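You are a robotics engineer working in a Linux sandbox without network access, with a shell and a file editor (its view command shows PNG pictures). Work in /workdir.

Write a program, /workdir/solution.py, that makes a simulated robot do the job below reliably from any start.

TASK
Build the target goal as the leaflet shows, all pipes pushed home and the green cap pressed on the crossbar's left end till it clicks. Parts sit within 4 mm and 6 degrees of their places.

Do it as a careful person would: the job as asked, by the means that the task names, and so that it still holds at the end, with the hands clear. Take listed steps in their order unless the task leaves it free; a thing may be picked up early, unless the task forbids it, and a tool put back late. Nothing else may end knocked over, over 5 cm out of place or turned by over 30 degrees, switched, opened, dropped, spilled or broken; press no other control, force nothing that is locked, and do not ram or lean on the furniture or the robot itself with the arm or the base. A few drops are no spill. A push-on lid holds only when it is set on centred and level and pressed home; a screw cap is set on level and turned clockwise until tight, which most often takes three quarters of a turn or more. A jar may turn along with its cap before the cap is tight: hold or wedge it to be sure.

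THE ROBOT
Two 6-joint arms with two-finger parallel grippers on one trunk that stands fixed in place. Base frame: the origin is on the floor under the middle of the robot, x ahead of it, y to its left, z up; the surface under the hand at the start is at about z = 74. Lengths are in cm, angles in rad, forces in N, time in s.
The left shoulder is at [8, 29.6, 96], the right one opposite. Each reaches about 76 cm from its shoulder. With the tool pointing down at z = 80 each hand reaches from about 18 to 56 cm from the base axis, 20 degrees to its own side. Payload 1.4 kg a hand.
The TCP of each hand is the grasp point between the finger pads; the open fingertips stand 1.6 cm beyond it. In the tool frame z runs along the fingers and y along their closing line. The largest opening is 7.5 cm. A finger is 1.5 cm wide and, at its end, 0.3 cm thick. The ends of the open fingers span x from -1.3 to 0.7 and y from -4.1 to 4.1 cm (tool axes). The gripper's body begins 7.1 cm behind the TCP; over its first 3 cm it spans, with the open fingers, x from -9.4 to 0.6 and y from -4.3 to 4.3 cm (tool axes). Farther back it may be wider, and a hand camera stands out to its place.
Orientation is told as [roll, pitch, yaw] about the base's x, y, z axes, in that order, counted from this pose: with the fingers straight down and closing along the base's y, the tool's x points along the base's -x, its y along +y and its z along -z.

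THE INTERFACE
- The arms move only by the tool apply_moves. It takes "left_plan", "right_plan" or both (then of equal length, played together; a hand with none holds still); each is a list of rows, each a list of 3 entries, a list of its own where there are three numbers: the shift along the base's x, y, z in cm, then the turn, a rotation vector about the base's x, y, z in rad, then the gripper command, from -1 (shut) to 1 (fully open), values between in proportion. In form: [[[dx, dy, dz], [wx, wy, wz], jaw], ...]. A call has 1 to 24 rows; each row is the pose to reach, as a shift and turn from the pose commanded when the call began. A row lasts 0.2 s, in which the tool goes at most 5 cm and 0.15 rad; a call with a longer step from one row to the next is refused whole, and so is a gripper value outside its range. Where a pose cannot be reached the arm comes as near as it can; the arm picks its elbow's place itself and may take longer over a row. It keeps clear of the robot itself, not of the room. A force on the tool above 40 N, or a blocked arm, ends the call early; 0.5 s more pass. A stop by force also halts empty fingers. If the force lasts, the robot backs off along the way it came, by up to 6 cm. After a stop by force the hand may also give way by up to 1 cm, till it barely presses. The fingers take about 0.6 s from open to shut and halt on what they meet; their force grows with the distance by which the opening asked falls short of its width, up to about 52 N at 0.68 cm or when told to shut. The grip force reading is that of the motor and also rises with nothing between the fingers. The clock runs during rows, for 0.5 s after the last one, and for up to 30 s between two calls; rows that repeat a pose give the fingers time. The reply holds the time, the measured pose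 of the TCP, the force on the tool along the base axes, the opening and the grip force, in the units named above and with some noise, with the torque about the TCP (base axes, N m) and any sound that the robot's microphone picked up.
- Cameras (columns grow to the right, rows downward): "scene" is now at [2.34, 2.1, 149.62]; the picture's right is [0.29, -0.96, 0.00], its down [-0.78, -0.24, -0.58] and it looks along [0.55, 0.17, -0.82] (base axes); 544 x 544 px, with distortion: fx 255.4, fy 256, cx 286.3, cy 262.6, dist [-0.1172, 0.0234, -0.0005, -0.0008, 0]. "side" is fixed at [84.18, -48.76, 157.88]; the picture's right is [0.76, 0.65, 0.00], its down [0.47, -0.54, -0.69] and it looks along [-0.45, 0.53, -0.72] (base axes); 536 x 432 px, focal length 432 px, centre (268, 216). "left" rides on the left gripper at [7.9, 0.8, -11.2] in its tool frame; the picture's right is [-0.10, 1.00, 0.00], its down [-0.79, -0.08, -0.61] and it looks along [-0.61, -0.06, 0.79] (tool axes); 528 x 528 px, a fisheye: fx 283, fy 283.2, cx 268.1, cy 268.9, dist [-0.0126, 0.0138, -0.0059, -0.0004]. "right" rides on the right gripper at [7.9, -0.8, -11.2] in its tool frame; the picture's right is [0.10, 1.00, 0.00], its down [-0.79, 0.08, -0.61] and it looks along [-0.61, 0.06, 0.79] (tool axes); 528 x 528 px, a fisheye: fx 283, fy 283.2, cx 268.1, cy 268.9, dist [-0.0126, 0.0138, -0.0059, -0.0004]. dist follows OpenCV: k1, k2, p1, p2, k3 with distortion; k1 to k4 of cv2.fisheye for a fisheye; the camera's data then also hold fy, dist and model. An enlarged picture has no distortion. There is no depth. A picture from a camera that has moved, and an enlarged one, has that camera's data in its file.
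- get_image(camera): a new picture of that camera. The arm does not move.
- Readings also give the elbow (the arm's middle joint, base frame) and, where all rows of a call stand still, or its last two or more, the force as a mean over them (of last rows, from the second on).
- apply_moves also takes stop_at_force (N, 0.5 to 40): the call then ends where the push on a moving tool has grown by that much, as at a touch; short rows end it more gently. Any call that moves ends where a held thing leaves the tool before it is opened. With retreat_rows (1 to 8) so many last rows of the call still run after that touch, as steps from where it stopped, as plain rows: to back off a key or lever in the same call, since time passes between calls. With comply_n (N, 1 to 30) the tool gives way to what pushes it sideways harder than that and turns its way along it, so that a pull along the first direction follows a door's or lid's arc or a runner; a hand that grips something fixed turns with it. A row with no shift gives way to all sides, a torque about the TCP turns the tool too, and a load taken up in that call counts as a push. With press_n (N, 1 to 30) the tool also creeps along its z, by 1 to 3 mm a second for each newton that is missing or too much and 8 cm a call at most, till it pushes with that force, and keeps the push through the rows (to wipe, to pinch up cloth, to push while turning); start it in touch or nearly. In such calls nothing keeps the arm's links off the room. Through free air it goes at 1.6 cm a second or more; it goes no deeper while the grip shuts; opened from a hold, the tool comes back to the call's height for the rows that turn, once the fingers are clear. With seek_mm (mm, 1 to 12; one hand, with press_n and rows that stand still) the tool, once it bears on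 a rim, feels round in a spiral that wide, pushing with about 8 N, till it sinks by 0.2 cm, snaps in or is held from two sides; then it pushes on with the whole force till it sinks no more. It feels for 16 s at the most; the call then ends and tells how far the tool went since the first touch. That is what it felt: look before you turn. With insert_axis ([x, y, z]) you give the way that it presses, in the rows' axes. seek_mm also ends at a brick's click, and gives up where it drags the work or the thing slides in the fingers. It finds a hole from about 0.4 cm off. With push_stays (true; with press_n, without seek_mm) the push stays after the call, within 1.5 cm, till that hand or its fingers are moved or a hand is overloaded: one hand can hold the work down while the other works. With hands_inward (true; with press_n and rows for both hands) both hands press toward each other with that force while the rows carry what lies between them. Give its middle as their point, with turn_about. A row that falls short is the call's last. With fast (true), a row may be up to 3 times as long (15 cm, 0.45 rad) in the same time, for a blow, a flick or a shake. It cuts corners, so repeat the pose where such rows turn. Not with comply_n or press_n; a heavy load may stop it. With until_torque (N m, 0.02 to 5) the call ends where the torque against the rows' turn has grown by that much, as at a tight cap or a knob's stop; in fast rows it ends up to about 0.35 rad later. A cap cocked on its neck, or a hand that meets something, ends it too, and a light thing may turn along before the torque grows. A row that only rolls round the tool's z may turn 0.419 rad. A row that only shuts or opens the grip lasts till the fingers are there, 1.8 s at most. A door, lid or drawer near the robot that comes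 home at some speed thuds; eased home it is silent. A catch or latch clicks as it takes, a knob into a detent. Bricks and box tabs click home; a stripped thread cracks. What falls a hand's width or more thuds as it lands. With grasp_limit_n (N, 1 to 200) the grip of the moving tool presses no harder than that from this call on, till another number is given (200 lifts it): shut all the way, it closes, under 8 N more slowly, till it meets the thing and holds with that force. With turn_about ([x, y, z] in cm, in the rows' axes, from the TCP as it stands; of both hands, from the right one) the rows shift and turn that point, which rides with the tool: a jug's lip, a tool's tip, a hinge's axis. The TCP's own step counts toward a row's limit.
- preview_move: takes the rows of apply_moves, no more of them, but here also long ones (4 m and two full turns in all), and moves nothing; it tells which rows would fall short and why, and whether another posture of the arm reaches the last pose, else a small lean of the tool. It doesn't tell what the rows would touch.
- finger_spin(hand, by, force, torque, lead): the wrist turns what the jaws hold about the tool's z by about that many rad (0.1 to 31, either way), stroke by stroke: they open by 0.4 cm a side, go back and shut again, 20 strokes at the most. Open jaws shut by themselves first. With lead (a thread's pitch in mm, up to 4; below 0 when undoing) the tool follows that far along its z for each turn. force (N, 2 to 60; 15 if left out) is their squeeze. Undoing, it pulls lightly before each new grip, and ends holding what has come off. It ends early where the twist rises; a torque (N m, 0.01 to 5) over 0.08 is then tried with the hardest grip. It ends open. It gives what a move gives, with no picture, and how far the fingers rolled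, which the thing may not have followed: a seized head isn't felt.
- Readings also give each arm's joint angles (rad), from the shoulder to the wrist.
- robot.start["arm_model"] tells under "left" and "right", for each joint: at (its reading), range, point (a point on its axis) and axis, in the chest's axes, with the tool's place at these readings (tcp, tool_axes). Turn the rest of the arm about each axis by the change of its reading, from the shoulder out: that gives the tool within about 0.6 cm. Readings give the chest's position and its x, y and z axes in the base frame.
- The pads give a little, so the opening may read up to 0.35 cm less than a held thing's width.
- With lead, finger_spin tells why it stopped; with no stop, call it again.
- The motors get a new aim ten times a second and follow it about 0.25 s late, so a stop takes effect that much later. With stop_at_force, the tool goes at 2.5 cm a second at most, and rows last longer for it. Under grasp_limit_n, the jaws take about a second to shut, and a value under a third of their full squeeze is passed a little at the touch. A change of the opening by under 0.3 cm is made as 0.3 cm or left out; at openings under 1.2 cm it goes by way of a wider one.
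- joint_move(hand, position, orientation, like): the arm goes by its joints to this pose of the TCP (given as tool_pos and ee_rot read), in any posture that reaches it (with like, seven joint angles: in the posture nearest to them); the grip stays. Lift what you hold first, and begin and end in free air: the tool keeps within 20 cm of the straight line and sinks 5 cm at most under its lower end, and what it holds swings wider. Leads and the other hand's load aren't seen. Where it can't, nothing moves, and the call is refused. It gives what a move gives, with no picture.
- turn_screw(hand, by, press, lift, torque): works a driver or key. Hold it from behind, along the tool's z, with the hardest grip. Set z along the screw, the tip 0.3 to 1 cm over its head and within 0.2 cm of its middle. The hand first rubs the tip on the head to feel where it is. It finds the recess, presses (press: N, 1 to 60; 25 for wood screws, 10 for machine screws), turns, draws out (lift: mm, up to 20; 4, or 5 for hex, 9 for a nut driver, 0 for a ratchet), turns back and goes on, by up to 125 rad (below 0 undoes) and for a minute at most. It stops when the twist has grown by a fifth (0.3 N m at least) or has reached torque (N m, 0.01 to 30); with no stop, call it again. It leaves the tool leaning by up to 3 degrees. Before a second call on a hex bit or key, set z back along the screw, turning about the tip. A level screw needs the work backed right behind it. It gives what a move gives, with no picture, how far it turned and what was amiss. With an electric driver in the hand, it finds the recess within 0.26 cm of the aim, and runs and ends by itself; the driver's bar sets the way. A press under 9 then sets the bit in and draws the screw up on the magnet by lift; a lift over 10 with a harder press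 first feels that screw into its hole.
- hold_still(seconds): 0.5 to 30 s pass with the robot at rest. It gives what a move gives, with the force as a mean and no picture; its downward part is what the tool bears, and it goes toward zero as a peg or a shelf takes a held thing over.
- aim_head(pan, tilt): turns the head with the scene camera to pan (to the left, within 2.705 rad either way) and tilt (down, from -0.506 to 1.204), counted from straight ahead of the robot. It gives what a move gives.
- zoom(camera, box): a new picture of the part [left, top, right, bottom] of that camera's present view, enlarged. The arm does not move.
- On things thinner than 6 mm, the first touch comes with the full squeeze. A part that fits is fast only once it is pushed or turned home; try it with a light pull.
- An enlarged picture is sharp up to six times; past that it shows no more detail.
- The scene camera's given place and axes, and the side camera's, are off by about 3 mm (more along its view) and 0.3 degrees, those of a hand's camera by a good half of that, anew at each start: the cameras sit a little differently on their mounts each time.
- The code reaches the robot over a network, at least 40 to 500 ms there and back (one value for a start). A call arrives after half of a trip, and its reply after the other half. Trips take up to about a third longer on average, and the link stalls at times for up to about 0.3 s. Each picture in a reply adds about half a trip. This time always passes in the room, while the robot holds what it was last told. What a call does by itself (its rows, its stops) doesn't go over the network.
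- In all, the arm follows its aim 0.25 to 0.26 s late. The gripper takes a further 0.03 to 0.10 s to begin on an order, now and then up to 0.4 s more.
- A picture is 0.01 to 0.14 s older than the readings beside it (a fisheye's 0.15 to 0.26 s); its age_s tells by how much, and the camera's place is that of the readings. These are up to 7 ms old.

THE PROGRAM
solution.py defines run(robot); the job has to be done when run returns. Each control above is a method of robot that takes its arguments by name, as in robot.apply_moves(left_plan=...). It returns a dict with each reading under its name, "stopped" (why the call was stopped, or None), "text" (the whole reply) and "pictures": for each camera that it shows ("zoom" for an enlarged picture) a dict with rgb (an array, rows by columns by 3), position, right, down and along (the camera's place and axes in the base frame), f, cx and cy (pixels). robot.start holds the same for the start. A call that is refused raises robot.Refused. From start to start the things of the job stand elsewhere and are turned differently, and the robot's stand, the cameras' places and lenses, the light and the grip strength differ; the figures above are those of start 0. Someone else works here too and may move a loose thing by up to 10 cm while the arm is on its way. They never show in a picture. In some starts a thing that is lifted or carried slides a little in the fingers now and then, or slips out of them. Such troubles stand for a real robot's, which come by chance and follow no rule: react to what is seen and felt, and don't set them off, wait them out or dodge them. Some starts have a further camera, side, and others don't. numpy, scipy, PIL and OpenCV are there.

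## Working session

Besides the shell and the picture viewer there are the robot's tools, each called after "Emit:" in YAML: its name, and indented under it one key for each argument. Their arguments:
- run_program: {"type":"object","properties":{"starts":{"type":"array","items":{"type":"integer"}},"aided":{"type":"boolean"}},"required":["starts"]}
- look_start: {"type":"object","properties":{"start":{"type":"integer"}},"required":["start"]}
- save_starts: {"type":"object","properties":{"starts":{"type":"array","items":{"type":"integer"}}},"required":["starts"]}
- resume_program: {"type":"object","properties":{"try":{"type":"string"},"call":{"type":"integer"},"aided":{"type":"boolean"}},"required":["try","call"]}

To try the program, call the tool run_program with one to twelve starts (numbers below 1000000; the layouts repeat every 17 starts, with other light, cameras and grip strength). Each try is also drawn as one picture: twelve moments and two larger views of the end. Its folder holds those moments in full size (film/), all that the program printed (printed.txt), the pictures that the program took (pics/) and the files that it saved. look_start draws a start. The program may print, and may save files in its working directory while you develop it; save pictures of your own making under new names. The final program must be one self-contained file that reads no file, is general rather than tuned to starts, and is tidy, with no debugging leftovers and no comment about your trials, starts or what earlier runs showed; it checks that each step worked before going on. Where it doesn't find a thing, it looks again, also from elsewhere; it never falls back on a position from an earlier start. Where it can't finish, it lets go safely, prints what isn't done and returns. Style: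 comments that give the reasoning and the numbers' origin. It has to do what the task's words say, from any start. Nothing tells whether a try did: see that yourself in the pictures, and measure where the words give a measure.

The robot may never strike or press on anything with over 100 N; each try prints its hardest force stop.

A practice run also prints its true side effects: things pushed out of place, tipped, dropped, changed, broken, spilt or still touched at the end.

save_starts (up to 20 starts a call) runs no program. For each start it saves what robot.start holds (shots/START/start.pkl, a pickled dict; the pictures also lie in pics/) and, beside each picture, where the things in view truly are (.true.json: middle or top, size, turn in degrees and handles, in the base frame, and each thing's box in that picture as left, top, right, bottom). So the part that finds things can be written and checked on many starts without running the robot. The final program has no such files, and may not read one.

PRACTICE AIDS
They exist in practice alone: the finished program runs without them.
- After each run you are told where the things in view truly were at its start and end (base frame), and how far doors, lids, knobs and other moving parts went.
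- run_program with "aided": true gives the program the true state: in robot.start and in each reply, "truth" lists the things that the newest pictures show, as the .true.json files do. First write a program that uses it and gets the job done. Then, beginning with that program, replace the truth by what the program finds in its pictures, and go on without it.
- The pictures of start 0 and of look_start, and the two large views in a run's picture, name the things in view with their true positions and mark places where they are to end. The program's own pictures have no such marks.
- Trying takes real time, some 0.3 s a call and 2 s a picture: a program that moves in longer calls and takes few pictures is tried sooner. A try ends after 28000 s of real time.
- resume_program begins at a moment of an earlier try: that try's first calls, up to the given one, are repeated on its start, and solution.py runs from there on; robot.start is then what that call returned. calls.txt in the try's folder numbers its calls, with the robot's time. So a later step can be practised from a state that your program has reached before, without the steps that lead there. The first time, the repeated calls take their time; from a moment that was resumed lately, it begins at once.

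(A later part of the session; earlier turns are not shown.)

```bash
cd /workdir && cat src/40_vision.py src/45_kinematics.py
```

```text
# ======================================================================================
# Pictures, and fitting the parts' edges to them.
# ======================================================================================

# Hue (middle and half width, degrees) and least saturation of the kit's colours.
HUES = {"red": (0, 13, 0.5), "orange": (20, 10, 0.66), "yellow": (51, 12, 0.68),
        "green": (120, 56, 0.25), "blue": (222, 25, 0.36)}
# The share of a part's edge points that fit a picture, the same on its worst side, and their number.
Fit = namedtuple("Fit", "share worst points")
FITS = 0.42                  # a wrong pose seldom gets this share, a right one nearly always
ABSENT = 0.25                # below this share a part just isn't there
EDGE_BIAS = np.array([0.4, 0.25, 0.25, 0.2, 0.2])    # pixels, see refine()
BINS = 8                     # edge directions told apart in the coarse search


def ramp(value, low, high):
    return np.clip((value - low) / (high - low), 0, 1)


def sample(image, uv):
    """Bilinear values of an image at a 2-d array of places."""
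    return cv2.remap(image, uv.astype(np.float32), None, cv2.INTER_LINEAR,
                     borderMode=cv2.BORDER_REPLICATE)


def camera_pose(picture):
    axes = np.array([picture["right"], picture["down"], picture["along"]]).T
    return pose(picture["position"], Rotation.from_matrix(axes).as_matrix())


def white_balance(picture):
    """Gains that undo a camera's colour cast: the palest things in sight are white or grey."""
    pixels = np.asarray(picture["rgb"], float).reshape(-1, 3)
    pixels = pixels[pixels.max(axis=1) < 248]
    paleness = pixels.min(axis=1)
    white = np.median(pixels[paleness >= np.quantile(paleness, 0.97)], axis=0)
    return np.clip(white.mean() / white, 0.88, 1.14)


class Lens:
    """The projection of one picture."""

    def __init__(self, picture):
        self.f = np.array([picture["f"], picture.get("fy") or picture["f"]])
        self.c = np.array([picture["cx"], picture["cy"]]) - 0.5   # to pixel indices
        self.dist, self.fisheye = picture.get("dist"), picture.get("model") == "fisheye"
        self.size = np.array(picture["rgb"].shape[1::-1])

    def project(self, points):
        """Pixels of points given in the camera's axes; far outside for those behind it."""
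        xy, z = points[..., :2], points[..., 2:]
        if self.fisheye:
            r = norm(xy, axis=-1, keepdims=True) + 1e-9
            angle = np.arctan2(r, z)
            bent = angle * np.polyval([*self.dist[::-1], 1], np.minimum(angle, 1.4) ** 2)
            return xy / r * bent * self.f + self.c
        xy = np.where(z > 0.1, xy / np.maximum(z, 0.1), 50.0)
        if self.dist is not None:
            k1, k2, p1, p2, k3 = self.dist
            x, y = xy[..., :1], xy[..., 1:]
            rr = np.minimum(x * x + y * y, 3.0)
            xy = (xy * (1 + rr * (k1 + rr * (k2 + rr * k3)) + 2 * (p1 * y + p2 * x))
                  + rr * np.array([p2, p1]))
        return xy * self.f + self.c

    def shows(self, uv, margin=3):
        inside = np.all((uv > margin) & (uv < self.size - 1 - margin), axis=-1)
        if self.fisheye:     # the lens leaves the picture's corners black
            inside &= norm(uv - self.c, axis=-1) < 0.56 * self.size[0] - margin
        return inside


class View(Lens):
    """A picture, the node of the camera that took it, and maps of its edges and colours."""

    def __init__(self, picture, camera, balance=(1, 1, 1)):
        super().__init__(picture)
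        self.camera = camera
        self.rgb = np.asarray(picture["rgb"], np.float32) * np.float32(balance)
        self.smooth = cv2.GaussianBlur(self.rgb, (0, 0), 0.9)
        self.gx = cv2.Scharr(self.smooth, cv2.CV_32F, 1, 0, scale=1 / 32)
        self.gy = cv2.Scharr(self.smooth, cv2.CV_32F, 0, 1, scale=1 / 32)
        # Most of a picture is plain, so a low quantile of the slope measures the grain.
        self.grain = max(0.25, float(np.quantile(np.hypot(self.gx, self.gy)[::3, ::3], 0.35)))
        # A grey table may pass for white or black, but a part is still lighter or darker than it.
        self.shades = {"white": np.log(self.smooth.min(axis=2) + 20), "black": -np.log(self.smooth.max(axis=2) + 20)}
        self._colours, self._distances = {}, None

    @property
    def eye(self):
        return self.camera.pose[:3, 3]

    def pixels(self, points):
        return self.project(apply(inv(self.camera.pose), points))

    def index(self, uv):
        """Indices of the nearest pixels in the flattened picture."""
        uv = np.clip(uv + 0.5, 0, self.size - 1).astype(np.int32)
        return uv[..., 1] * self.size[0] + uv[..., 0]

    def colour(self, name):
        """How well each pixel suits a colour of the kit, from 0 to 1."""
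        if name not in self._colours:
            hue, sat, val = cv2.split(cv2.cvtColor(self.smooth / 255, cv2.COLOR_RGB2HSV))
            if name == "white":
                like = ramp(-sat, -0.36, -0.22) * ramp(val, 0.15, 0.33)
            elif name == "black":
                like = ramp(-val, -0.46, -0.32) * ramp(-sat * val, -0.19, -0.11)
            else:
                middle, width, least = HUES[name]
                off = np.abs((hue - middle + 180) % 360 - 180)
                least = least - 0.15 * ramp(val, 0.93, 1)        # glare washes colours out
                like = ramp(width - off, -3, 2) * ramp(sat - least, -0.08, 0.04) * ramp(sat * val, 0.04, 0.1)
            self._colours[name] = like.astype(np.float32)
        return self._colours[name]

    def distances(self):
        """For each edge direction, the distance of each pixel from such an edge."""
        if self._distances is None:
            strongest = np.argmax(self.gx ** 2 + self.gy ** 2, axis=2)[..., None]
            gx, gy = (np.take_along_axis(g, strongest, 2)[..., 0] for g in (self.gx, self.gy))
            low = 1.2 + 1.5 * self.grain
            edge = cv2.Canny(np.int16(gx * 50), np.int16(gy * 50), low * 50, low * 100, L2gradient=True) > 0
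            angle = np.arctan2(gy, gx) * BINS / np.pi
            self._distances = np.array([
                cv2.distanceTransform(
                    np.uint8(~(edge & (np.abs((angle - k + BINS / 2) % BINS - BINS / 2) < 1))),
                    cv2.DIST_L2, 3) for k in range(BINS)])
        return self._distances


def hidden(points, eye, blockers):
    """Which points are hidden by any of the blockers, each (pose, solids, growth)."""
    result = np.zeros(len(points), bool)
    rays = unit(points - eye)
    for T, solids, grow in blockers:
        back = inv(T)
        local, local_eye, local_rays = apply(back, points), apply(back, eye), rays @ T[:3, :3]
        for solid in solids:
            to = solid.centre - local_eye
            near = (to @ to - (local_rays @ to) ** 2 < (solid.reach + abs(grow) * 2) ** 2) & ~result
            if near.any():
                result[near] = solid.hides(local[near], local_eye, grow)
    return result


class Edges:
    """Points along the edges of a part that a view should show, some pixels apart."""

    def __init__(self, view, part, blockers=(), T=None, spacing=5.0):
        T = part.pose if T is None else T
        eye = view.eye
        local_eye = apply(inv(T), eye)
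        self.view, self.part = view, part
        columns = [[], [], [], [], []]
        for solid in part.solids:
            if solid.colour:
                step = spacing * max(norm(solid.centre - local_eye) - solid.reach / 2, 5) / view.f[0]
                for points, tangent, out, outline in solid.edges(local_eye, step):
                    n = len(points)
                    values = (points, np.broadcast_to(tangent, (n, 3)), np.broadcast_to(out, (n, 3)),
                              np.broadcast_to(outline, n), np.full(n, solid.colour))
                    for column, value in zip(columns, values):
                        column.append(value)
        columns = [np.concatenate(column) for column in columns]
        points = apply(T, columns[0])
        keep = view.shows(view.pixels(points))
        keep[keep] = ~hidden(points[keep], eye, [(T, part.solids, -0.02), *blockers])
        self.points, self.tangents, self.outward, self.outline, self.colours = (c[keep] for c in columns)
        self.project(T)

    def __len__(self):
        return len(self.points)

    def project(self, T):
        """Sets the points' pixels, normals, and pixel motion per motion of the part."""
        to_camera = inv(self.view.camera.pose) @ T
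        points = apply(to_camera, self.points)
        self.uv = self.view.project(points)
        slope = np.stack([self.view.project(points + 1e-3 * axis) - self.uv
                          for axis in to_camera[:3, :3].T], axis=2) * 1e3
        along = unit(np.einsum("nij,nj->ni", slope, self.tangents))
        normal = along[:, ::-1] * [1, -1]
        outward = np.einsum("nij,nj,ni->n", slope, self.outward, normal)
        self.normal = normal * np.where(outward < 0, -1, 1)[:, None]
        self.flow = np.concatenate([slope, np.cross(self.points[:, None], slope)], axis=2)

    def motion(self):
        """How the part moves against the camera, in its own axes, with each unknown."""
        return adjoint(inv(self.part.pose)) @ (self.part.motion() - self.view.camera.motion())

    def colour_at(self, offsets):
        """How well the picture suits the part's colour at these offsets along each normal."""
        like = np.zeros((len(self), len(offsets)))
        for name in set(self.colours):
            pick = self.colours == name
            like[pick] = sample(self.view.colour(name), self.across(offsets)[pick])
        return like

    def across(self, offsets):
        return self.uv[:, None] + offsets[None, :, None] * self.normal[:, None]

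    def match(self, reach):
        """Offset along its normal of each point's likeliest edge, and a weight from 0 to 1."""
        view, rows = self.view, np.arange(len(self))
        offsets = np.arange(-np.ceil(reach) - 1, np.ceil(reach) + 2)
        tangent = self.normal[:, ::-1] * [1, -1]
        line = self.across(offsets)
        gx, gy = (sum(sample(g, line + k * tangent[:, None]) for k in (-1.2, 0, 1.2)) / 3
                  for g in (view.gx, view.gy))
        nx, ny = self.normal[:, 0, None, None], self.normal[:, 1, None, None]
        rise = gx * nx + gy * ny
        across, along = norm(rise, axis=2), norm(gx * ny - gy * nx, axis=2)
        before, here, after = across[:, :-2], across[:, 1:-1], across[:, 2:]
        floor = 0.6 + 2.0 * view.grain
        good = (here >= before) & (here > after) & (here > floor) & (along[:, 1:-1] < 0.45 * here)
        # An outline has the part's colour inside it, and that of a black part can't darken outward.
        coloured = np.maximum(*(self.colour_at(offsets[1:-1] - depth) for depth in (2, 4))) > 0.3
        darkens = (self.colours == "black")[:, None] & (rise[:, 1:-1].sum(axis=2) < -12)
        good &= ~self.outline[:, None] | coloured & ~darkens
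        strength = good * here / (here + 3 * floor)
        best = np.argmax(strength * np.sqrt(here) * np.exp(-(offsets[1:-1] / reach) ** 2), axis=1)
        a, b, c = before[rows, best], here[rows, best], after[rows, best]
        peak = np.clip((a - c) / np.minimum(2 * (a - 2 * b + c), -1e-6), -0.5, 0.5)
        return offsets[1:-1][best] + peak, strength[rows, best]

    def contrast(self, uv, depth, pick):
        """For each row of trial pixels, how clearly (0 to 1) the part's colour ends at each picked point."""
        inside, outside = (self.view.index(uv + k * depth * self.normal[pick]) for k in (-1, 1))
        result = np.zeros(inside.shape)
        for name in set(self.colours[pick]):
            some, like = self.colours[pick] == name, self.view.colour(name).ravel()
            shade = self.view.shades.get(name, like).ravel()
            result[:, some] = like[inside[:, some]] * ramp(shade[inside[:, some]] - shade[outside[:, some]], 0.05, 0.3)
        return result

    def misfit(self, uv, reach, pick):
        """Mean cost of the picked points for each row of trial pixels: 0 if edges and colours suit."""
        view, normal, index = self.view, self.normal[pick], self.view.index
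        bins = np.round(np.arctan2(normal[:, 1], normal[:, 0]) * BINS / np.pi).astype(np.int32) % BINS
        cost = np.minimum(view.distances().ravel()[index(uv) + bins * view.size.prod()] / reach, 1)
        for name in set(self.colours[pick]):
            rim = (self.colours[pick] == name) & self.outline[pick]
            like = view.colour(name).ravel()
            cost[:, rim] += 0.6 * (1 - like[index(uv[:, rim] - 3 * normal[rim])])
            if name != "white":
                cost[:, rim] += 0.3 * like[index(uv[:, rim] + 3 * normal[rim])]
        return cost.mean(axis=1)


def coarse_step(belief, edge_sets, rng):
    """Searches the poses that the belief allows for the one whose edges suit the picture
    best, by narrowing a cloud of random trials, and returns the step to it."""
    total = sum(len(e) for e in edge_sets)
    picks = [rng.permutation(len(e))[:max(8, 200 * len(e) // total)] for e in edge_sets]
    flow = np.concatenate([(e.flow[k] @ e.motion()).reshape(-1, len(belief.P))
                           for e, k in zip(edge_sets, picks)])
    variance, axes = np.linalg.eigh(belief.P)
    root = axes * np.sqrt(np.maximum(variance, 0))
    variance, axes = np.linalg.eigh((flow @ root).T @ (flow @ root) / (len(flow) / 2))
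    sway = np.sqrt(variance[variance > 1.0])         # pixels per standard deviation
    if len(sway) == 0 or sway.max() < 2:
        return np.zeros(len(belief.P))
    basis = root @ axes[:, variance > 1.0]
    moves = np.float32(flow @ basis)
    reach = np.clip(sway.max() / 3, 3, 14)
    trials = rng.normal(size=(int(np.clip(200 * sway.max(), 600, 5000)), len(sway))) * 1.4
    trials[0] = 0
    while True:
        shifts = (np.float32(trials) @ moves.T).reshape(len(trials), -1, 2)
        cost, start = 0.004 * np.sum(trials ** 2, axis=1), 0
        for e, k in zip(edge_sets, picks):
            uv = np.float32(e.uv[k]) + shifts[:, start:start + len(k)]
            cost += e.misfit(uv, reach, k) * len(k) / shifts.shape[1]
            start += len(k)
        best = trials[np.argsort(cost)[:30]]
        if reach < 2.2:
            return basis @ best[0]
        reach *= 0.75
        scatter = rng.normal(size=(600, len(sway))) * np.minimum(0.6 * reach / sway, 0.7)
        trials = np.vstack([best, np.repeat(best, 20, axis=0) + scatter])


def refine(belief, edge_sets, prior, step, reaches):
    """Iterated Kalman update from the edges found near the predicted ones."""
    P = prior[0]
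    for reach in reaches:
        belief.restore(prior, step)
        blocks = []
        for e in edge_sets:
            e.project(e.part.pose)
            # Blur, glare and shading make a part look a little fatter, shifted or squashed. No
            # number of points averages that out, so these are five more unknowns.
            nx, ny = e.normal.T
            J = np.c_[np.einsum("nij,ni->nj", e.flow, e.normal),
                      e.outline, nx, ny, nx * nx - ny * ny, 2 * nx * ny]
            blocks.append((J, *e.match(reach)))
        G = np.vstack([e.motion() for e in edge_sets])
        GP = G @ P
        S, start = GP @ G.T, G @ step
        change = np.zeros((len(blocks), 11))
        for width in (2 * reach, reach, max(0.6 * reach, 1.5)):
            info, pull, biases = np.zeros_like(S), np.zeros(len(S)), []
            for i, ((J, offset, weight), e) in enumerate(zip(blocks, edge_sets)):
                k = slice(6 * i, 6 * i + 6)
                w = weight * np.maximum(1 - ((offset - J @ change[i]) / width) ** 2, 0) ** 2
                sums = (J.T * w) @ np.c_[J, offset]
                biases.append(inv(sums[6:, 6:11] + np.diag(EDGE_BIAS ** -2)) @ sums[6:])
                sums = sums[:6] - sums[:6, 6:11] @ biases[-1]
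                H, g = sums[:, :6], sums[:, 11]
                # The model, too, is only good to 0.1 mm and 0.1 degree.
                A = adjoint(shift(e.points.mean(axis=0)))
                damp = inv(np.eye(6) + H @ A @ np.diag(sigmas(0.01, 0.1 * DEG) ** 2) @ A.T)
                info[k, k], pull[k] = damp @ H, damp @ (g + H @ start[k])
            gain = inv(np.eye(len(S)) + info @ S)
            change[:, :6] = (S @ gain @ pull - start).reshape(-1, 6)
            change[:, 6:] = [bias[:, 11] - bias[:, :6] @ c[:6] for bias, c in zip(biases, change)]
        step = GP.T @ gain @ pull
    belief.restore(prior, step)
    shrink = GP.T @ gain @ info @ GP
    belief.P = P - (shrink + shrink.T) / 2
    return step


def worst_side(scores, normals):
    """The lowest mean score among the sides of an outline. A pipe's long sides fit wherever it
    is along its axis, so its ends have to be judged on their own."""
    sides = np.maximum(normals @ ROUND[::2, :2, 0].T, 0) ** 4
    return np.min((scores @ sides + 0.5) / (sides.sum(axis=0) + 1), axis=-1)


def best_places(edges, pick, T, places, scale):
    """Shifts the outline of a part at pose T to places 1 cm apart, then more finely around the best
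    of them. Returns the few poses that suit best, each with its cost."""
    edges.project(shift(places.mean(axis=0)) @ T)
    for steps in ([0], [-0.33, 0, 0.33]):
        places = (places[:, None] + list(itertools.product(steps, steps, [0]))).reshape(-1, 3)
        uv = edges.view.pixels(places[:, None] + apply(T, edges.points[pick]))
        contrast = edges.contrast(uv, 0.6 * scale, pick)
        costs = (edges.misfit(uv, scale, pick) - contrast.mean(axis=1)
                 - worst_side(contrast, edges.normal[pick]) / 2)
        order = np.argsort(costs)[:10]
        places = places[order]
    return [(cost, shift(place) @ T) for cost, place in zip(costs[order], places)]


def agreement(edges):
    """How well a part lies on the edges of a view."""
    edges.project(edges.part.pose)
    offset, weight = edges.match(2.5)
    fits, rim = (weight > 0) & (np.abs(offset) < 1.2 + edges.view.f[0] / 1500), edges.outline
    counts = np.where(rim, 1.0, 0.4)                 # creases are often too faint to see
    if edges.part.is_pipe:       # only the last 2 cm show at which end the crossbar has its collar
        rim = rim & (np.abs(edges.points[:, 2] - edges.part.middle[2]) > edges.part.middle[2] - 2)
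    return Fit(np.average(fits, weights=counts), worst_side(fits[rim], edges.normal[rim]), len(fits))


def overall(fits):
    """One Fit for several: a geometric mean, so that a good one can't make up for a bad one."""
    if not fits:
        return Fit(0.5, 0.3, 0)
    share, worst, points = np.array(list(fits)).T
    means = np.exp(np.average(np.log(np.maximum([share, worst], 0.05)), 1, np.minimum(points, 80)))
    return Fit(*means, points.sum())


def fit(belief, views, parts, blockers, rng):
    """Updates the belief from the edges of these parts in all the views at once, leaving out
    parts that fit badly. Returns the Fit of each part in sight."""
    def trace():
        sets = [Edges(view, part, [b[1:] for b in around if b[0] is not part])
                for view in views for around in [blockers(view.camera)] for part in parts]
        return [e for e in sets if len(e) >= 10]

    prior, results = belief.save(), {}
    while sets := trace():
        step = coarse_step(belief, sets, rng)
        for reaches in ((5, 3.5), (2.5, 2)):
            belief.restore(prior, step)
            sets = trace() or sets
            step = refine(belief, sets, prior, step, reaches)
        seen = [part for part in parts if any(e.part is part for e in sets)]
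        results.update({part: overall([agreement(e) for e in sets if e.part is part]) for part in seen})
        parts = [part for part in seen if results[part].share > FITS]
        if parts == seen:
            break
        belief.restore(prior)
    return results


# ======================================================================================
# The arms' kinematics, for arrays of postures at once. The link lengths are those of
# robot.start["arm_model"].
# ======================================================================================

JOINTS = [0, 1, 3, 4, 5, 6]          # the third of the seven listed joints is a dummy
SHOULDER_OUT, UPPER_ARM, FOREARM, WRIST_LINK = 2.0, 26.4, np.array([24.5, 0, 6.0]), 7.4
STRAIGHT = np.arctan2(FOREARM[2], FOREARM[0])    # the elbow's angle at full stretch
WRIST = np.array([-4.4, 0, -16.63])  # where the last two axes cross, in the tool frame
DOWN = np.diag([-1.0, 1.0, -1.0])    # tool axes with the fingers straight down
AHEAD = rot(-Y * np.pi / 2) @ DOWN   # and with the fingers straight ahead


def tool_axes(yaw=0.0, pitch=0.0):
    """A positive pitch swings the fingers from straight down to ahead."""
    return spin(Z, yaw) @ spin(-Y, pitch) @ DOWN


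class Chain:
    def __init__(self, model, chest):
        self.base = chest + np.array([*model["point"][0][:2], model["point"][1][2]])
        self.side = np.sign(self.base[1])
        self.low, self.high = np.array(model["range"])[JOINTS].T
        # A straight elbow and a wrist bent square steer badly, so both are left out.
        self.low[2], self.low[4], self.high[4] = STRAIGHT + 0.08, 0.2, np.pi - 0.2

    def links(self, q):
        """The tool's pose, and a point on each joint's axis with its direction."""
        q = np.moveaxis(q, -1, 0)
        plane = spin(Z, -self.side * q[0])
        fore = plane @ spin(Y, q[1] + q[2] - np.pi / 2)
        link = fore @ spin(Y, q[3])
        palm = link @ spin(Z, self.side * (q[4] - np.pi / 2))
        R = palm @ spin(X, -self.side * q[5]) @ AHEAD
        shoulder = self.base + plane[..., 0] * SHOULDER_OUT
        elbow = shoulder + (plane @ spin(Y, q[1]))[..., 2] * UPPER_ARM
        knuckle = elbow + fore @ FOREARM
        wrist = knuckle + link[..., 0] * WRIST_LINK
        points = [self.base + 0 * wrist, shoulder, elbow, knuckle, wrist, wrist]
        axes = [-self.side * plane[..., 2], *[plane[..., 1]] * 3,
                self.side * link[..., 2], -self.side * palm[..., 0]]
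        return pose(wrist - R @ WRIST, R), np.stack(points, -2), np.stack(axes, -2)

    def forward(self, q):
        return self.links(q)[0]

    def inverse(self, T):
        """Joint angles, elbow up, for a tool pose. Out of reach, the elbow is left nearly straight."""
        R = T[..., :3, :3]
        x, y, z = np.moveaxis(T[..., :3, 3] + R @ WRIST - self.base, -1, 0)
        yaw = np.arctan2(y, x)
        M = spin(Z, -yaw) @ R @ AHEAD.T
        dip = np.arctan2(-M[..., 2, 0], M[..., 0, 0])
        out, up = np.hypot(x, y) - SHOULDER_OUT - WRIST_LINK * np.cos(dip), z + WRIST_LINK * np.sin(dip)
        a, b = UPPER_ARM, norm(FOREARM)
        bend = np.arccos(np.clip((out ** 2 + up ** 2 - a * a - b * b) / (2 * a * b), -1, np.cos(0.12)))
        shoulder = np.arctan2(out, up) - np.arctan2(b * np.sin(bend), a + b * np.cos(bend))
        elbow = bend + STRAIGHT
        return np.stack([-self.side * yaw, shoulder, elbow, dip - shoulder - elbow + np.pi / 2,
                         np.pi / 2 + self.side * np.arcsin(np.clip(M[..., 1, 0], -1, 1)),
                         self.side * np.arctan2(M[..., 1, 2], M[..., 1, 1])], -1)

    def leeway(self, q):
        """How far the joint nearest to a limit is from it. For the elbow it is the reach to spare
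        that counts, which shrinks with the square of its bend."""
        return np.minimum(np.minimum(q - self.low, self.high - q).min(axis=-1), (q[..., 2] - STRAIGHT) ** 2 - 0.015)

    def weight(self, q):
        """Torque of the arm's weight about each joint (N m), from rough masses (kg)."""
        T, points, axes = self.links(q)
        masses = ((1.4, (points[1] + points[2]) / 2, 1), (1.0, (points[2] + points[3]) / 2, 2),
                  (0.4, points[3], 2), (0.4, points[4] + 4 * self.side * axes[4], 3),
                  (1.0, apply(T, (-4.4, 0, -11)), 5))
        return sum(0.098 * kg * np.sum(np.cross(Z, at - points) * axes, axis=1) * (np.arange(6) <= last)
                   for kg, at, last in masses)

    def limbs(self, q):
        """Rods (end, end, radius) that enclose the arm as far as the wrist."""
        _, points, axes = self.links(q)
        _, shoulder, elbow, knuckle, wrist, _ = np.moveaxis(points, -2, 0)
        crook = elbow + 0.2 * (knuckle - elbow + np.cross(knuckle - elbow, axes[..., 1, :]))
        motor = wrist + 6.0 * self.side * axes[..., 4, :]
        return [(shoulder, elbow, 4.8), (elbow, crook, 4.8), (crook, knuckle, 3.8),
                (knuckle, motor, 4.0), (motor, wrist, 3.8)]
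```

```bash
cd /workdir && cat src/50_arm.py
```

```text
# ======================================================================================
# The arms. Each joint is a soft spring with dry friction, so the program keeps its own
# account of the joint angles that it has commanded, and leads each joint by its friction.
# ======================================================================================

STIFFNESS = np.array([80, 80, 80, 10, 10, 10.0])     # N m per rad, from pushes on the table
# Friction makes a moving joint trail its command: rad at no load, and more per N m of weight.
FRICTION = np.array([[8.9, 7.5, 8.0, 12.7, 15.0, 16.0], [0, 1.75, 1.32, 8.5, 20, 0]]) / 1000
DROOP = np.array([0, -0.31, -0.39, -0.8, -10, 0]) / 1000     # rad per N m, whichever way it goes
SCATTER = np.array([2.1, 3.4, 5.0, 3.6, 2.4, 2.5]) / 1000   # of where a moved joint comes to rest
PLAY = np.array([0.145, 0.045, 0.01, 0.055, 0.075, 0.065]) * DEG   # between motor and link
LEVERS = np.array([45, 45, 35, 24, 20, 12.0])        # about how far a rad moves the hand
WANDER = sigmas(0.07, 0.12 * DEG)    # what the model of an arm's errors leaves unexplained
FULL_OPENING = 7.5


class Setback(Exception):
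    """A move or step did not work out; it may on another try."""


class Arm(Chain):
    """Where a hand truly is. `value` holds the arm's errors, which the filter learns: a small
    motion each of base and tool, and for each joint an offset, a gain, its sag and its play."""

    def __init__(self, belief, start, name):
        model = start["arm_model"][name]
        super().__init__(model, np.array(start["chest position"]))
        self.belief, self.name = belief, name
        self.command = self.motors = self.at_start = np.array(model["at"])[JOINTS]
        self.adrift = False              # a stop has changed the command to something unknown
        self.slack = np.zeros(6)         # where each motor is in its play, from -1 to 1
        self.sticking = np.zeros((2, 6))     # friction met lately beyond the model's, down and up
        self.value = np.vstack([np.zeros((5, 6)), -PLAY])
        self.slot = belief.add(self, np.r_[sigmas(0.4, 0.012), sigmas(0.3, 0.02),
                                           np.repeat([0.03, 0.008, 0.004, 0.0005], 6)])
        self.hand = Node(belief, np.eye(4), WANDER, self)
        mount = inv(self.forward(self.motors)) @ camera_pose(start["pictures"][name])
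        self.camera = Node(belief, mount, sigmas(0.17, 0.17 * DEG), self.hand)
        self.palm = palm_shape(mount)
        self.palm_skin = skin_of(self.palm, 2.5)
        self.outline = np.vstack([self.palm[0].corners, self.palm[-1].b, 1.6 * Z])
        self.jaw = FULL_OPENING          # the opening asked for
        self.part, self.width = None, 0.0    # what it holds, and how wide that is
        self.anchor = self.motors        # the posture in which it took hold
        self._pose = None, None
        self.read(start)

    @staticmethod
    def moved(value, step):
        return value + step.reshape(6, 6)

    def causes(self, q, slack):
        return np.array([np.ones(6), q - self.at_start, self.weight(q), slack])

    def read(self, reply):
        motors = np.array(reply[self.name + "_joint angles"])[JOINTS]
        change, self.motors = motors - self.motors, motors
        self.slack = np.clip(self.slack + change / PLAY, -1, 1)
        self.present_causes = self.causes(motors, self.slack)
        self.opening = reply[self.name + "_opening"]
        self.force = np.array(reply.get(self.name + "_mean force", reply[self.name + "_force"]))
        if change.any():
            self.hand.fade(np.exp(-0.04 - 2 * norm(change)), WANDER)
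            self.sticking *= np.exp(-2 * norm(change))

    @property
    def q(self):
        """The true angles of the links."""
        return self.motors + np.sum(self.present_causes * self.value[2:], axis=0)

    def motors_for(self, q, slack):
        return q - np.sum(self.causes(q + self.motors - self.q, slack) * self.value[2:], axis=0)

    def _errors(self):
        base, tool = self.value[:2]
        return shift(base[:3]) @ turn(base[3:], self.base), pose(tool[:3], rot(tool[3:]))

    @property
    def pose(self):
        key = self.value.tobytes() + self.present_causes.tobytes()
        if self._pose[0] != key:
            base, tool = self._errors()
            self._pose = key, base @ self.forward(self.q) @ tool
        return self._pose[1]

    def tool_at(self, q):
        base, tool = self._errors()
        return base @ self.forward(q) @ tool @ self.hand.value

    def posture_for(self, T):
        base, tool = self._errors()
        return self.inverse(inv(base) @ T @ inv(tool @ self.hand.value))

    def twists(self, q, about):
        """Shift of a point of the hand, and its turn, per turn of each joint."""
        _, points, axes = self.links(q)
        return np.concatenate([np.cross(axes, about - points), axes], -1).swapaxes(-1, -2)

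    def motion(self):
        G, twists = np.zeros((6, len(self.belief.P))), self.twists(self.q, np.zeros(3))
        G[:, self.slot] = np.hstack([adjoint(shift(self.base)), adjoint(self.pose),
                                     *(twists * cause for cause in self.present_causes)])
        return G

    def bodies(self, q=None):
        """The gripper and the limbs, each as a pose and solids."""
        q = self.q if q is None else q
        limbs = [Tube(a - unit(b - a) * r * 0.8, b + unit(b - a) * r * 0.8, r) for a, b, r in self.limbs(q)]
        return [(self.tool_at(q), self.palm + fingers_shape(round(self.opening, 1))), (np.eye(4), limbs)]

    def holds(self):
        """Whether the fingers have stopped at the width of the part; the pads give a little."""
        return abs(self.opening + 0.1 - self.width) < 0.45

    def aim(self, motors, way=0):
        """The command that takes joints to these readings going up (1) or down (-1), or holds them (0)."""
        weight = self.weight(motors)
        friction = FRICTION[0] + FRICTION[1] * np.abs(weight) + np.where(way < 0, *self.sticking)
        return motors + DROOP * weight + way * friction

    def strain(self, q, force, at):
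        """What to add to the commands so that the hand pushes with this force at a point."""
        return force @ self.twists(q, at)[..., :3, :] / 100 / STIFFNESS

    def strength(self, q, way, at):
        """The hardest push (N) at a point. The robot takes an arm for blocked, and stops it, once
        its command lies much more than 22 cm or 0.62 rad ahead of it."""
        lead = np.sum(self.twists(q, self.forward(q)[..., None, :3, 3]) * self.strain(q, way, at)[..., None, :], -1)
        return 1 / np.maximum(norm(lead[..., :3], axis=-1) / 22, norm(lead[..., 3:], axis=-1) / 0.62)


class Rig:
    """The robot: both arms, and the calls that move them."""

    def __init__(self, robot):
        self.robot, self.belief = robot, Belief()
        self.left, self.right = self.arms = [Arm(self.belief, robot.start, n) for n in ("left", "right")]
        self.setbacks, self.clicked = 0, False       # in the present step

    def other(self, arm):
        return self.right if arm is self.left else self.left

    def read(self, reply):
        for arm in self.arms:
            arm.read(reply)
        self.clicked |= any(sound in reply["text"] for sound in ("click", "snap"))
        return reply

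    def send(self, commands, **options):
        """Plays joint commands, equally many for each arm named, as rows of tool poses."""
        for arm in commands:
            if arm.adrift:
                self.resync(arm)
        plans = {arm: np.vstack([arm.command, rows]) for arm, rows in commands.items()}
        steps = [[gap(A, B) for A, B in itertools.pairwise(arm.forward(rows))] for arm, rows in plans.items()]
        pieces = (np.array(steps) / (4.4, 0.13)).max(axis=(0, 2)).astype(int) + 1   # a row's limits
        for arm, rows in plans.items():
            plans[arm] = np.vstack([np.linspace(a, b, n + 1)[1:] for a, b, n in zip(rows, rows[1:], pieces)])
        for done in range(0, pieces.sum(), 24):
            arguments = {}
            for arm, rows in plans.items():
                start, rows = arm.forward(arm.command), rows[done:done + 24]
                arguments[arm.name + "_plan"] = [
                    [(T[:3, 3] - start[:3, 3]).tolist(), rotvec(T[:3, :3] @ start[:3, :3].T).tolist(),
                     float(2 * arm.jaw / FULL_OPENING - 1)] for T in arm.forward(rows)]
                arm.command = rows[-1]
            reply = self.read(self.robot.apply_moves(**arguments, **options))
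            if reply["stopped"] or "out of reach" in reply["text"]:
                for arm in plans:
                    arm.command, arm.adrift = arm.motors, True
                raise Setback(reply["stopped"] or "the arm fell short")

    def follow(self, arm, postures):
        """Moves through link postures, a row each, and leaves the joints without strain."""
        postures = np.atleast_2d(postures)
        steps = np.diff(np.vstack([arm.q, postures]), axis=0)
        ways = np.sign(steps) * (np.abs(steps) > 1e-4)
        slack, rows = arm.slack, [arm.aim(arm.motors, 0.7 * ways[0])]
        for q, way in zip(postures, ways):
            slack = np.where(way == 0, slack, way)
            motors = arm.motors_for(q, slack)
            rows.append(arm.aim(motors, way))
        before = arm.motors
        self.send({arm: rows + [rows[-1], arm.aim(motors)]})
        # A joint that stuck, or fell short by more than chance, is led farther next time.
        short = (motors - arm.motors) * way
        short *= np.abs(short) / (np.abs(short) + 2 * SCATTER) + 0.5 * (np.abs(arm.motors - before) < 0.0015)
        arm.sticking = np.clip(arm.sticking + short * [way < 0, way > 0], -FRICTION[0], 2 * FRICTION[0])

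    def glide(self, arm, goal, step=1.5):
        """Moves the tool along a straight line, or as good as straight, by `step` a row."""
        start = arm.hand.pose
        length, angle = gap(start, goal)
        n = int(max(length / step, angle / 0.08)) + 1
        line = np.array([between(start, goal, (k + 1) / n) for k in range(n)])
        postures = np.clip(arm.posture_for(line), arm.low + 0.04, arm.high - 0.04)
        if (np.array(list(map(gap, arm.tool_at(postures), line))) > (0.8, 0.06)).any():
            raise Setback("a straight move is out of reach")
        self.follow(arm, postures)

    def grip(self, arm, opening, squeeze=200):
        arm.jaw = min(opening, FULL_OPENING)
        self.send({arm: [arm.aim(arm.motors)] * 5}, grasp_limit_n=squeeze)

    def resync(self, arm):
        """Makes the command known again after a stop: joint_move sets it outright."""
        T = arm.forward(arm.motors)
        angles = Rotation.from_matrix(T[:3, :3] @ DOWN).as_euler("xyz")
        like = np.insert(arm.motors, 2, 0)
        command = arm.motors
        self.read(self.robot.joint_move(hand=arm.name, position=T[:3, 3].tolist(),
                                        orientation=angles.tolist(), like=like.tolist()))
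        arm.command, arm.adrift = command, False
```

```bash
cd /workdir && cat src/60_room.py
```

```text
# ======================================================================================
# The room: where things are, as the cameras tell it.
# ======================================================================================

ROBOT_BODY = [box((-20, 16.5), (-46, 46), (0, 88)), Tube((0, 0, 80), (0, 0, 160), 4)]   # platform, mast
PLACES = np.array(list(itertools.product(range(14, 96), range(-72, 73), [0.0])))    # all within reach


class Room(Rig):
    def __init__(self, robot):
        super().__init__(robot)
        pictures = robot.start["pictures"]
        self.rng = np.random.default_rng(0)
        self.head = Node(self.belief, camera_pose(pictures["scene"]), np.zeros(6))
        self.scene = Node(self.belief, np.eye(4), sigmas((0.3, 0.3, 0.5), 0.3 * DEG), self.head)
        self.cameras = {"scene": self.scene, "left": self.left.camera, "right": self.right.camera}
        self.lenses = {name: Lens(pictures[name]) for name in self.cameras}
        self.balances = {name: white_balance(pictures[name]) for name in self.cameras}
        self.parts = [Part(self.belief, name, kind) for name, kind in kit()]
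        self.leaflet, *self.pieces = self.parts
        self.frame = self.pieces[0]
        self.frame.fitted = True
        self.supports = {}       # each part's cradles or holder, which stay when it is taken
        self.wall = 50.0         # on the left, at least a hand's width beyond where parts are laid out

    @property
    def known(self):
        return [part for part in self.parts if part.known and (self.frame.known or not part.fitted)]

    @property
    def stands(self):
        return [stand for stands in self.supports.values() for stand in stands]

    def blockers(self, camera):
        """All that can hide something from a camera: (owner, pose, solids, growth)."""
        result = [(part, part.pose, part.solids, 0.03) for part in self.known]
        result += [(None, *fixed, 0) for fixed in self.stands + [(np.eye(4), ROBOT_BODY[:1])]]
        for arm in self.arms:
            (T, gripper), limbs = arm.bodies()
            result.append((arm, *limbs, 0.5))
            if camera is arm.camera:     # the palm and fingers hide things from it, but not its own body
                result += [(camera, T, gripper[:3], 0.5), (arm, T, gripper[5:], 0.25)]
            else:
                result.append((arm, T, gripper, 0.3))
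        return result

    def snap(self, name, points=None, margin=1.0):
        """A new view from a camera, enlarged to the points and so many cm around them."""
        camera, lens = self.cameras[name], self.lenses[name]
        half = np.inf
        if points is not None:
            local = apply(inv(camera.pose), points)
            uv = lens.project(local)
            palm = [b[1:] for b in self.blockers(camera) if b[0] is camera]
            inside = lens.shows(uv) & ~hidden(np.array(points), camera.pose[:3, 3], palm)
            if inside.any():
                low, high = uv[inside].min(axis=0), uv[inside].max(axis=0)
                half = (high - low).max() / 2 + margin * lens.f[0] / norm(local, axis=1).mean()
        if half > 0.27 * lens.size[0]:
            picture = self.robot.get_image(camera=name)["pictures"][name]
        else:
            half = int(max(half, lens.size[0] / 12))     # sharp up to six times
            u, v = np.clip((low + high) / 2, half, lens.size - half).astype(int).tolist()
            picture = self.robot.zoom(camera=name, box=[u - half, v - half, u + half, v + half])["pictures"]["zoom"]
        if name == "scene":
            self.head.value = camera_pose(picture)
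        return View(picture, camera, self.balances[name])

    def study(self, views, parts):
        """Fits parts to views taken from where the cameras now are; returns each one's Fit."""
        parts = [p for p in parts if any(v.shows(v.pixels(apply(p.pose, p.skin))).any() for v in views)]
        return fit(self.belief, views, parts, self.blockers, self.rng)

    def visible(self, camera, points, ignore=()):
        """Which points nothing hides from a camera."""
        return ~hidden(points, camera.pose[:3, 3], [b[1:] for b in self.blockers(camera) if b[0] not in ignore])

    def claimed(self, view, points, part):
        """Which points line up with something else of the part's colour, which would look the same."""
        alike = [(p.pose, [s for s in p.solids if s.colour == part.colour], 0.2) for p in self.known if p is not part]
        return hidden(2 * points - view.eye, view.eye, alike)

    def in_sight(self, view, part):
        """The share of a part that a view shows."""
        points = apply(part.pose, part.skin)
        return np.mean(view.shows(view.pixels(points)) & self.visible(view.camera, points, [part]))

    def refit(self, views, parts, unsettle):
        """As study(), but a fit can lock on to the wrong edges, and things do shift. So it supposes
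        in turn hardly any shift, a common one and a big one, and keeps what suits best."""
        saved, trials = self.belief.save(), []
        for scale, handicap, enough in ((0.15, 0, 1.15), (1, 0.02, 0.8), (6, 0.2, 0)):
            self.belief.restore(saved)
            unsettle(scale)
            results = self.study(views, parts)
            share, worst, _ = overall(results.values())
            trials.append((share + worst / 2 - handicap, self.belief.save(), results))
            score, state, results = max(trials, key=first)
            if score > enough or not results:
                break
        self.belief.restore(state)
        return results

    def orient(self, view, parts):
        """Finds where a camera is among parts that rest, allowing for a nudge to the frame."""
        def unsettle(scale):
            self.frame.loosen(np.array([0.15, 0.15, 0.01]) * scale, Z * 0.6 * DEG * scale)
            for arm in self.arms:
                if view.camera is arm.camera or arm.part and arm.part.fitted:
                    arm.hand.loosen(WANDER[:3] * scale, WANDER[3:] * scale)

        return self.refit([view], parts, unsettle)

    def locate(self, views, part):
        """Measures where a part is among others; returns the Fit of the part."""
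        for view in views:
            self.orient(view, [other for other in self.known if other is not part])
        return overall(self.refit(views, [part], part.unsettle).values())

    def guesses(self, view, part, rest):
        """Tries a part that rests this way at all places that show its colour, and at all turns.
        Returns the poses that suit a view best, each with its cost."""
        lying = abs(rest[2, 2]) < 0.5
        floor = (TABLE + TRAY) / 2 if part.kind.grasps else TABLE
        height = CRADLE if part.is_pipe and lying else floor - apply(rest, part.skin)[:, 2].min()
        pivot = apply(rest, part.solids[0].centre)
        rest, marks = shift((*-pivot[:2], height)) @ rest, PLACES + Z * (pivot[2] + height)
        uv = view.pixels(marks)
        keep = view.shows(uv)
        if not keep.any():
            return []
        scale = view.f[0] / norm(marks[keep].mean(axis=0) - view.eye)     # pixels per cm
        coloured = cv2.dilate(view.colour(part.colour), np.ones((int(1.5 * scale) + 1,) * 2))
        keep &= coloured.ravel()[view.index(uv)] > 0.5
        places = PLACES[keep][self.visible(view.camera, marks[keep]) & ~self.claimed(view, marks[keep], part)]
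        # Within a cell of 20 cm, the outline looks much the same everywhere.
        cells = [places[(places // 20 == cell).all(axis=1)] for cell in np.unique(places // 20, axis=0)]
        middle = PLACES[np.argmin(norm(uv - view.size / 2, axis=1))]
        radius = norm(apply(rest, part.skin)[:, :2], axis=1).max()
        turns = 1 if part.round and not lying else int(6 + 3 * radius) * 2 + 1
        trials = []
        for T in pose(R=spin(Z, np.arange(turns) * 2 * np.pi / turns)) @ rest:
            edges = Edges(view, part, T=shift(middle) @ T, spacing=scale * part.reach / 12)
            pick = self.rng.permutation(np.flatnonzero(edges.outline))[:60]
            if len(pick):
                trials += [trial for cell in cells for trial in best_places(edges, pick, T, cell, scale)]
        best = []
        for cost, T in sorted(trials, key=first)[:400]:
            gaps = (gap(B @ shift(part.middle), T @ shift(part.middle)) for _, B in best)
            if len(best) < 6 and not any(distance < 2.5 and angle < 1.2 for distance, angle in gaps):
                best.append((cost, T))
        return best

    def suppose(self, part, T, view):
        """Puts a part near a pose and fits it to a view; returns how convincing that is, 0 to 1."""
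        part.place(inv(view.camera.pose) @ T, view.camera)     # a guess shares its camera's errors
        part.attach(None)
        part.loosen((0.6, 0.6, 3), (0.3, 0.3, 0.6 / part.reach), shift(part.centre))
        # The frame stands on the table, a part there or on a tray, and a lost one on anything.
        height, tilt = (0.9 if part.hints else 0.3, 0.01) if part.kind.grasps else (0.08, 1e-4)
        motion = adjoint(shift(-part.centre)) @ part.motion()
        self.belief.observe(motion[2:5], np.zeros(3), (height, tilt, tilt))
        part.known = True
        if part.hints and part.kind.grasps:      # it may lie aslant
            results = self.refit([view], [part], lambda k: part.loosen(0, k * DEG * (X + Y), shift(part.centre)))
        else:
            self.note_support(part)
            results = self.study([view], [part])
        result = results.get(part, Fit(0, 0, 0))
        edges = Edges(view, part, [b[1:] for b in self.blockers(view.camera) if b[0] is not part], spacing=3)
        rim = edges.outline
        others = [p for p in self.known if p is not part and not (p.fitted and part.hints)]
        if result.share <= FITS or rim.sum() < 10 or any(part.pierces(p) or p.pierces(part) for p in others):
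            return 0
        contrast = edges.contrast(edges.uv[None, rim], 3, rim)[0]
        contrast *= ~self.claimed(view, apply(part.pose, edges.points[rim]), part)
        seen = self.in_sight(view, part)
        return (np.mean([*result[:2], contrast.mean(), worst_side(contrast, edges.normal[rim])])
                * min(0.4 + seen, 0.85 + 0.15 * seen))

    def search(self, part, views, least):
        """Looks for a part in some views, and marks it as known if it scores at least so much."""
        rests = part.kind.rests if part.hints else part.kind.rests[:1]
        guesses = sorted([(cost - 2 * part.odds(T), T, view) for view in views for rest in rests
                          for cost, T in self.guesses(view, part, rest)], key=first)
        guesses = guesses[:9] + [(0, T, view) for T in part.hints for view in views]
        if part.name == "crossbar":
            guesses += [(0, T @ turn(Y * np.pi, part.middle), view) for _, T, view in guesses[:2]]
        saved, supports, trials = self.belief.save(), self.supports.copy(), []
        for _, T, view in guesses:
            trials.append((self.suppose(part, T, view) + part.odds(part.pose), part.pose, view))
            self.belief.restore(saved)
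            part.known, self.supports = False, supports.copy()
        score, *best = max(trials, key=first, default=[0])
        part.known = score > least and self.suppose(part, *best) > 0
        if part.known and not part.was_lost:
            self.wall = max(self.wall, part.centre[1] + 11)

    def search_all(self, parts, views):
        """Clear finds are taken first, so that a short pipe isn't seen in a piece of a longer one."""
        for least, part in itertools.product((0.58, 0.35), parts):
            if not part.known:
                self.search(part, views, least)

    def note_support(self, part):
        """Cradles and holders look just like the tray, so their places follow from the parts'."""
        T = part.pose
        if "target" in part.name:
            self.supports[part] = [(pose(T[:3, 3] * (1, 1, 0), rot(Z * heading(T[:3, 0]))), holder_shape())]
        elif part.is_pipe:
            inset = 4.2 if part.name == "crossbar" else 2.0
            self.supports[part] = [(pose(apply(T, Z * at) * (1, 1, 0), rot(Z * heading(T[:3, 2]))), cradle_shape())
                                   for at in (inset, 2 * part.middle[2] - inset)]
```

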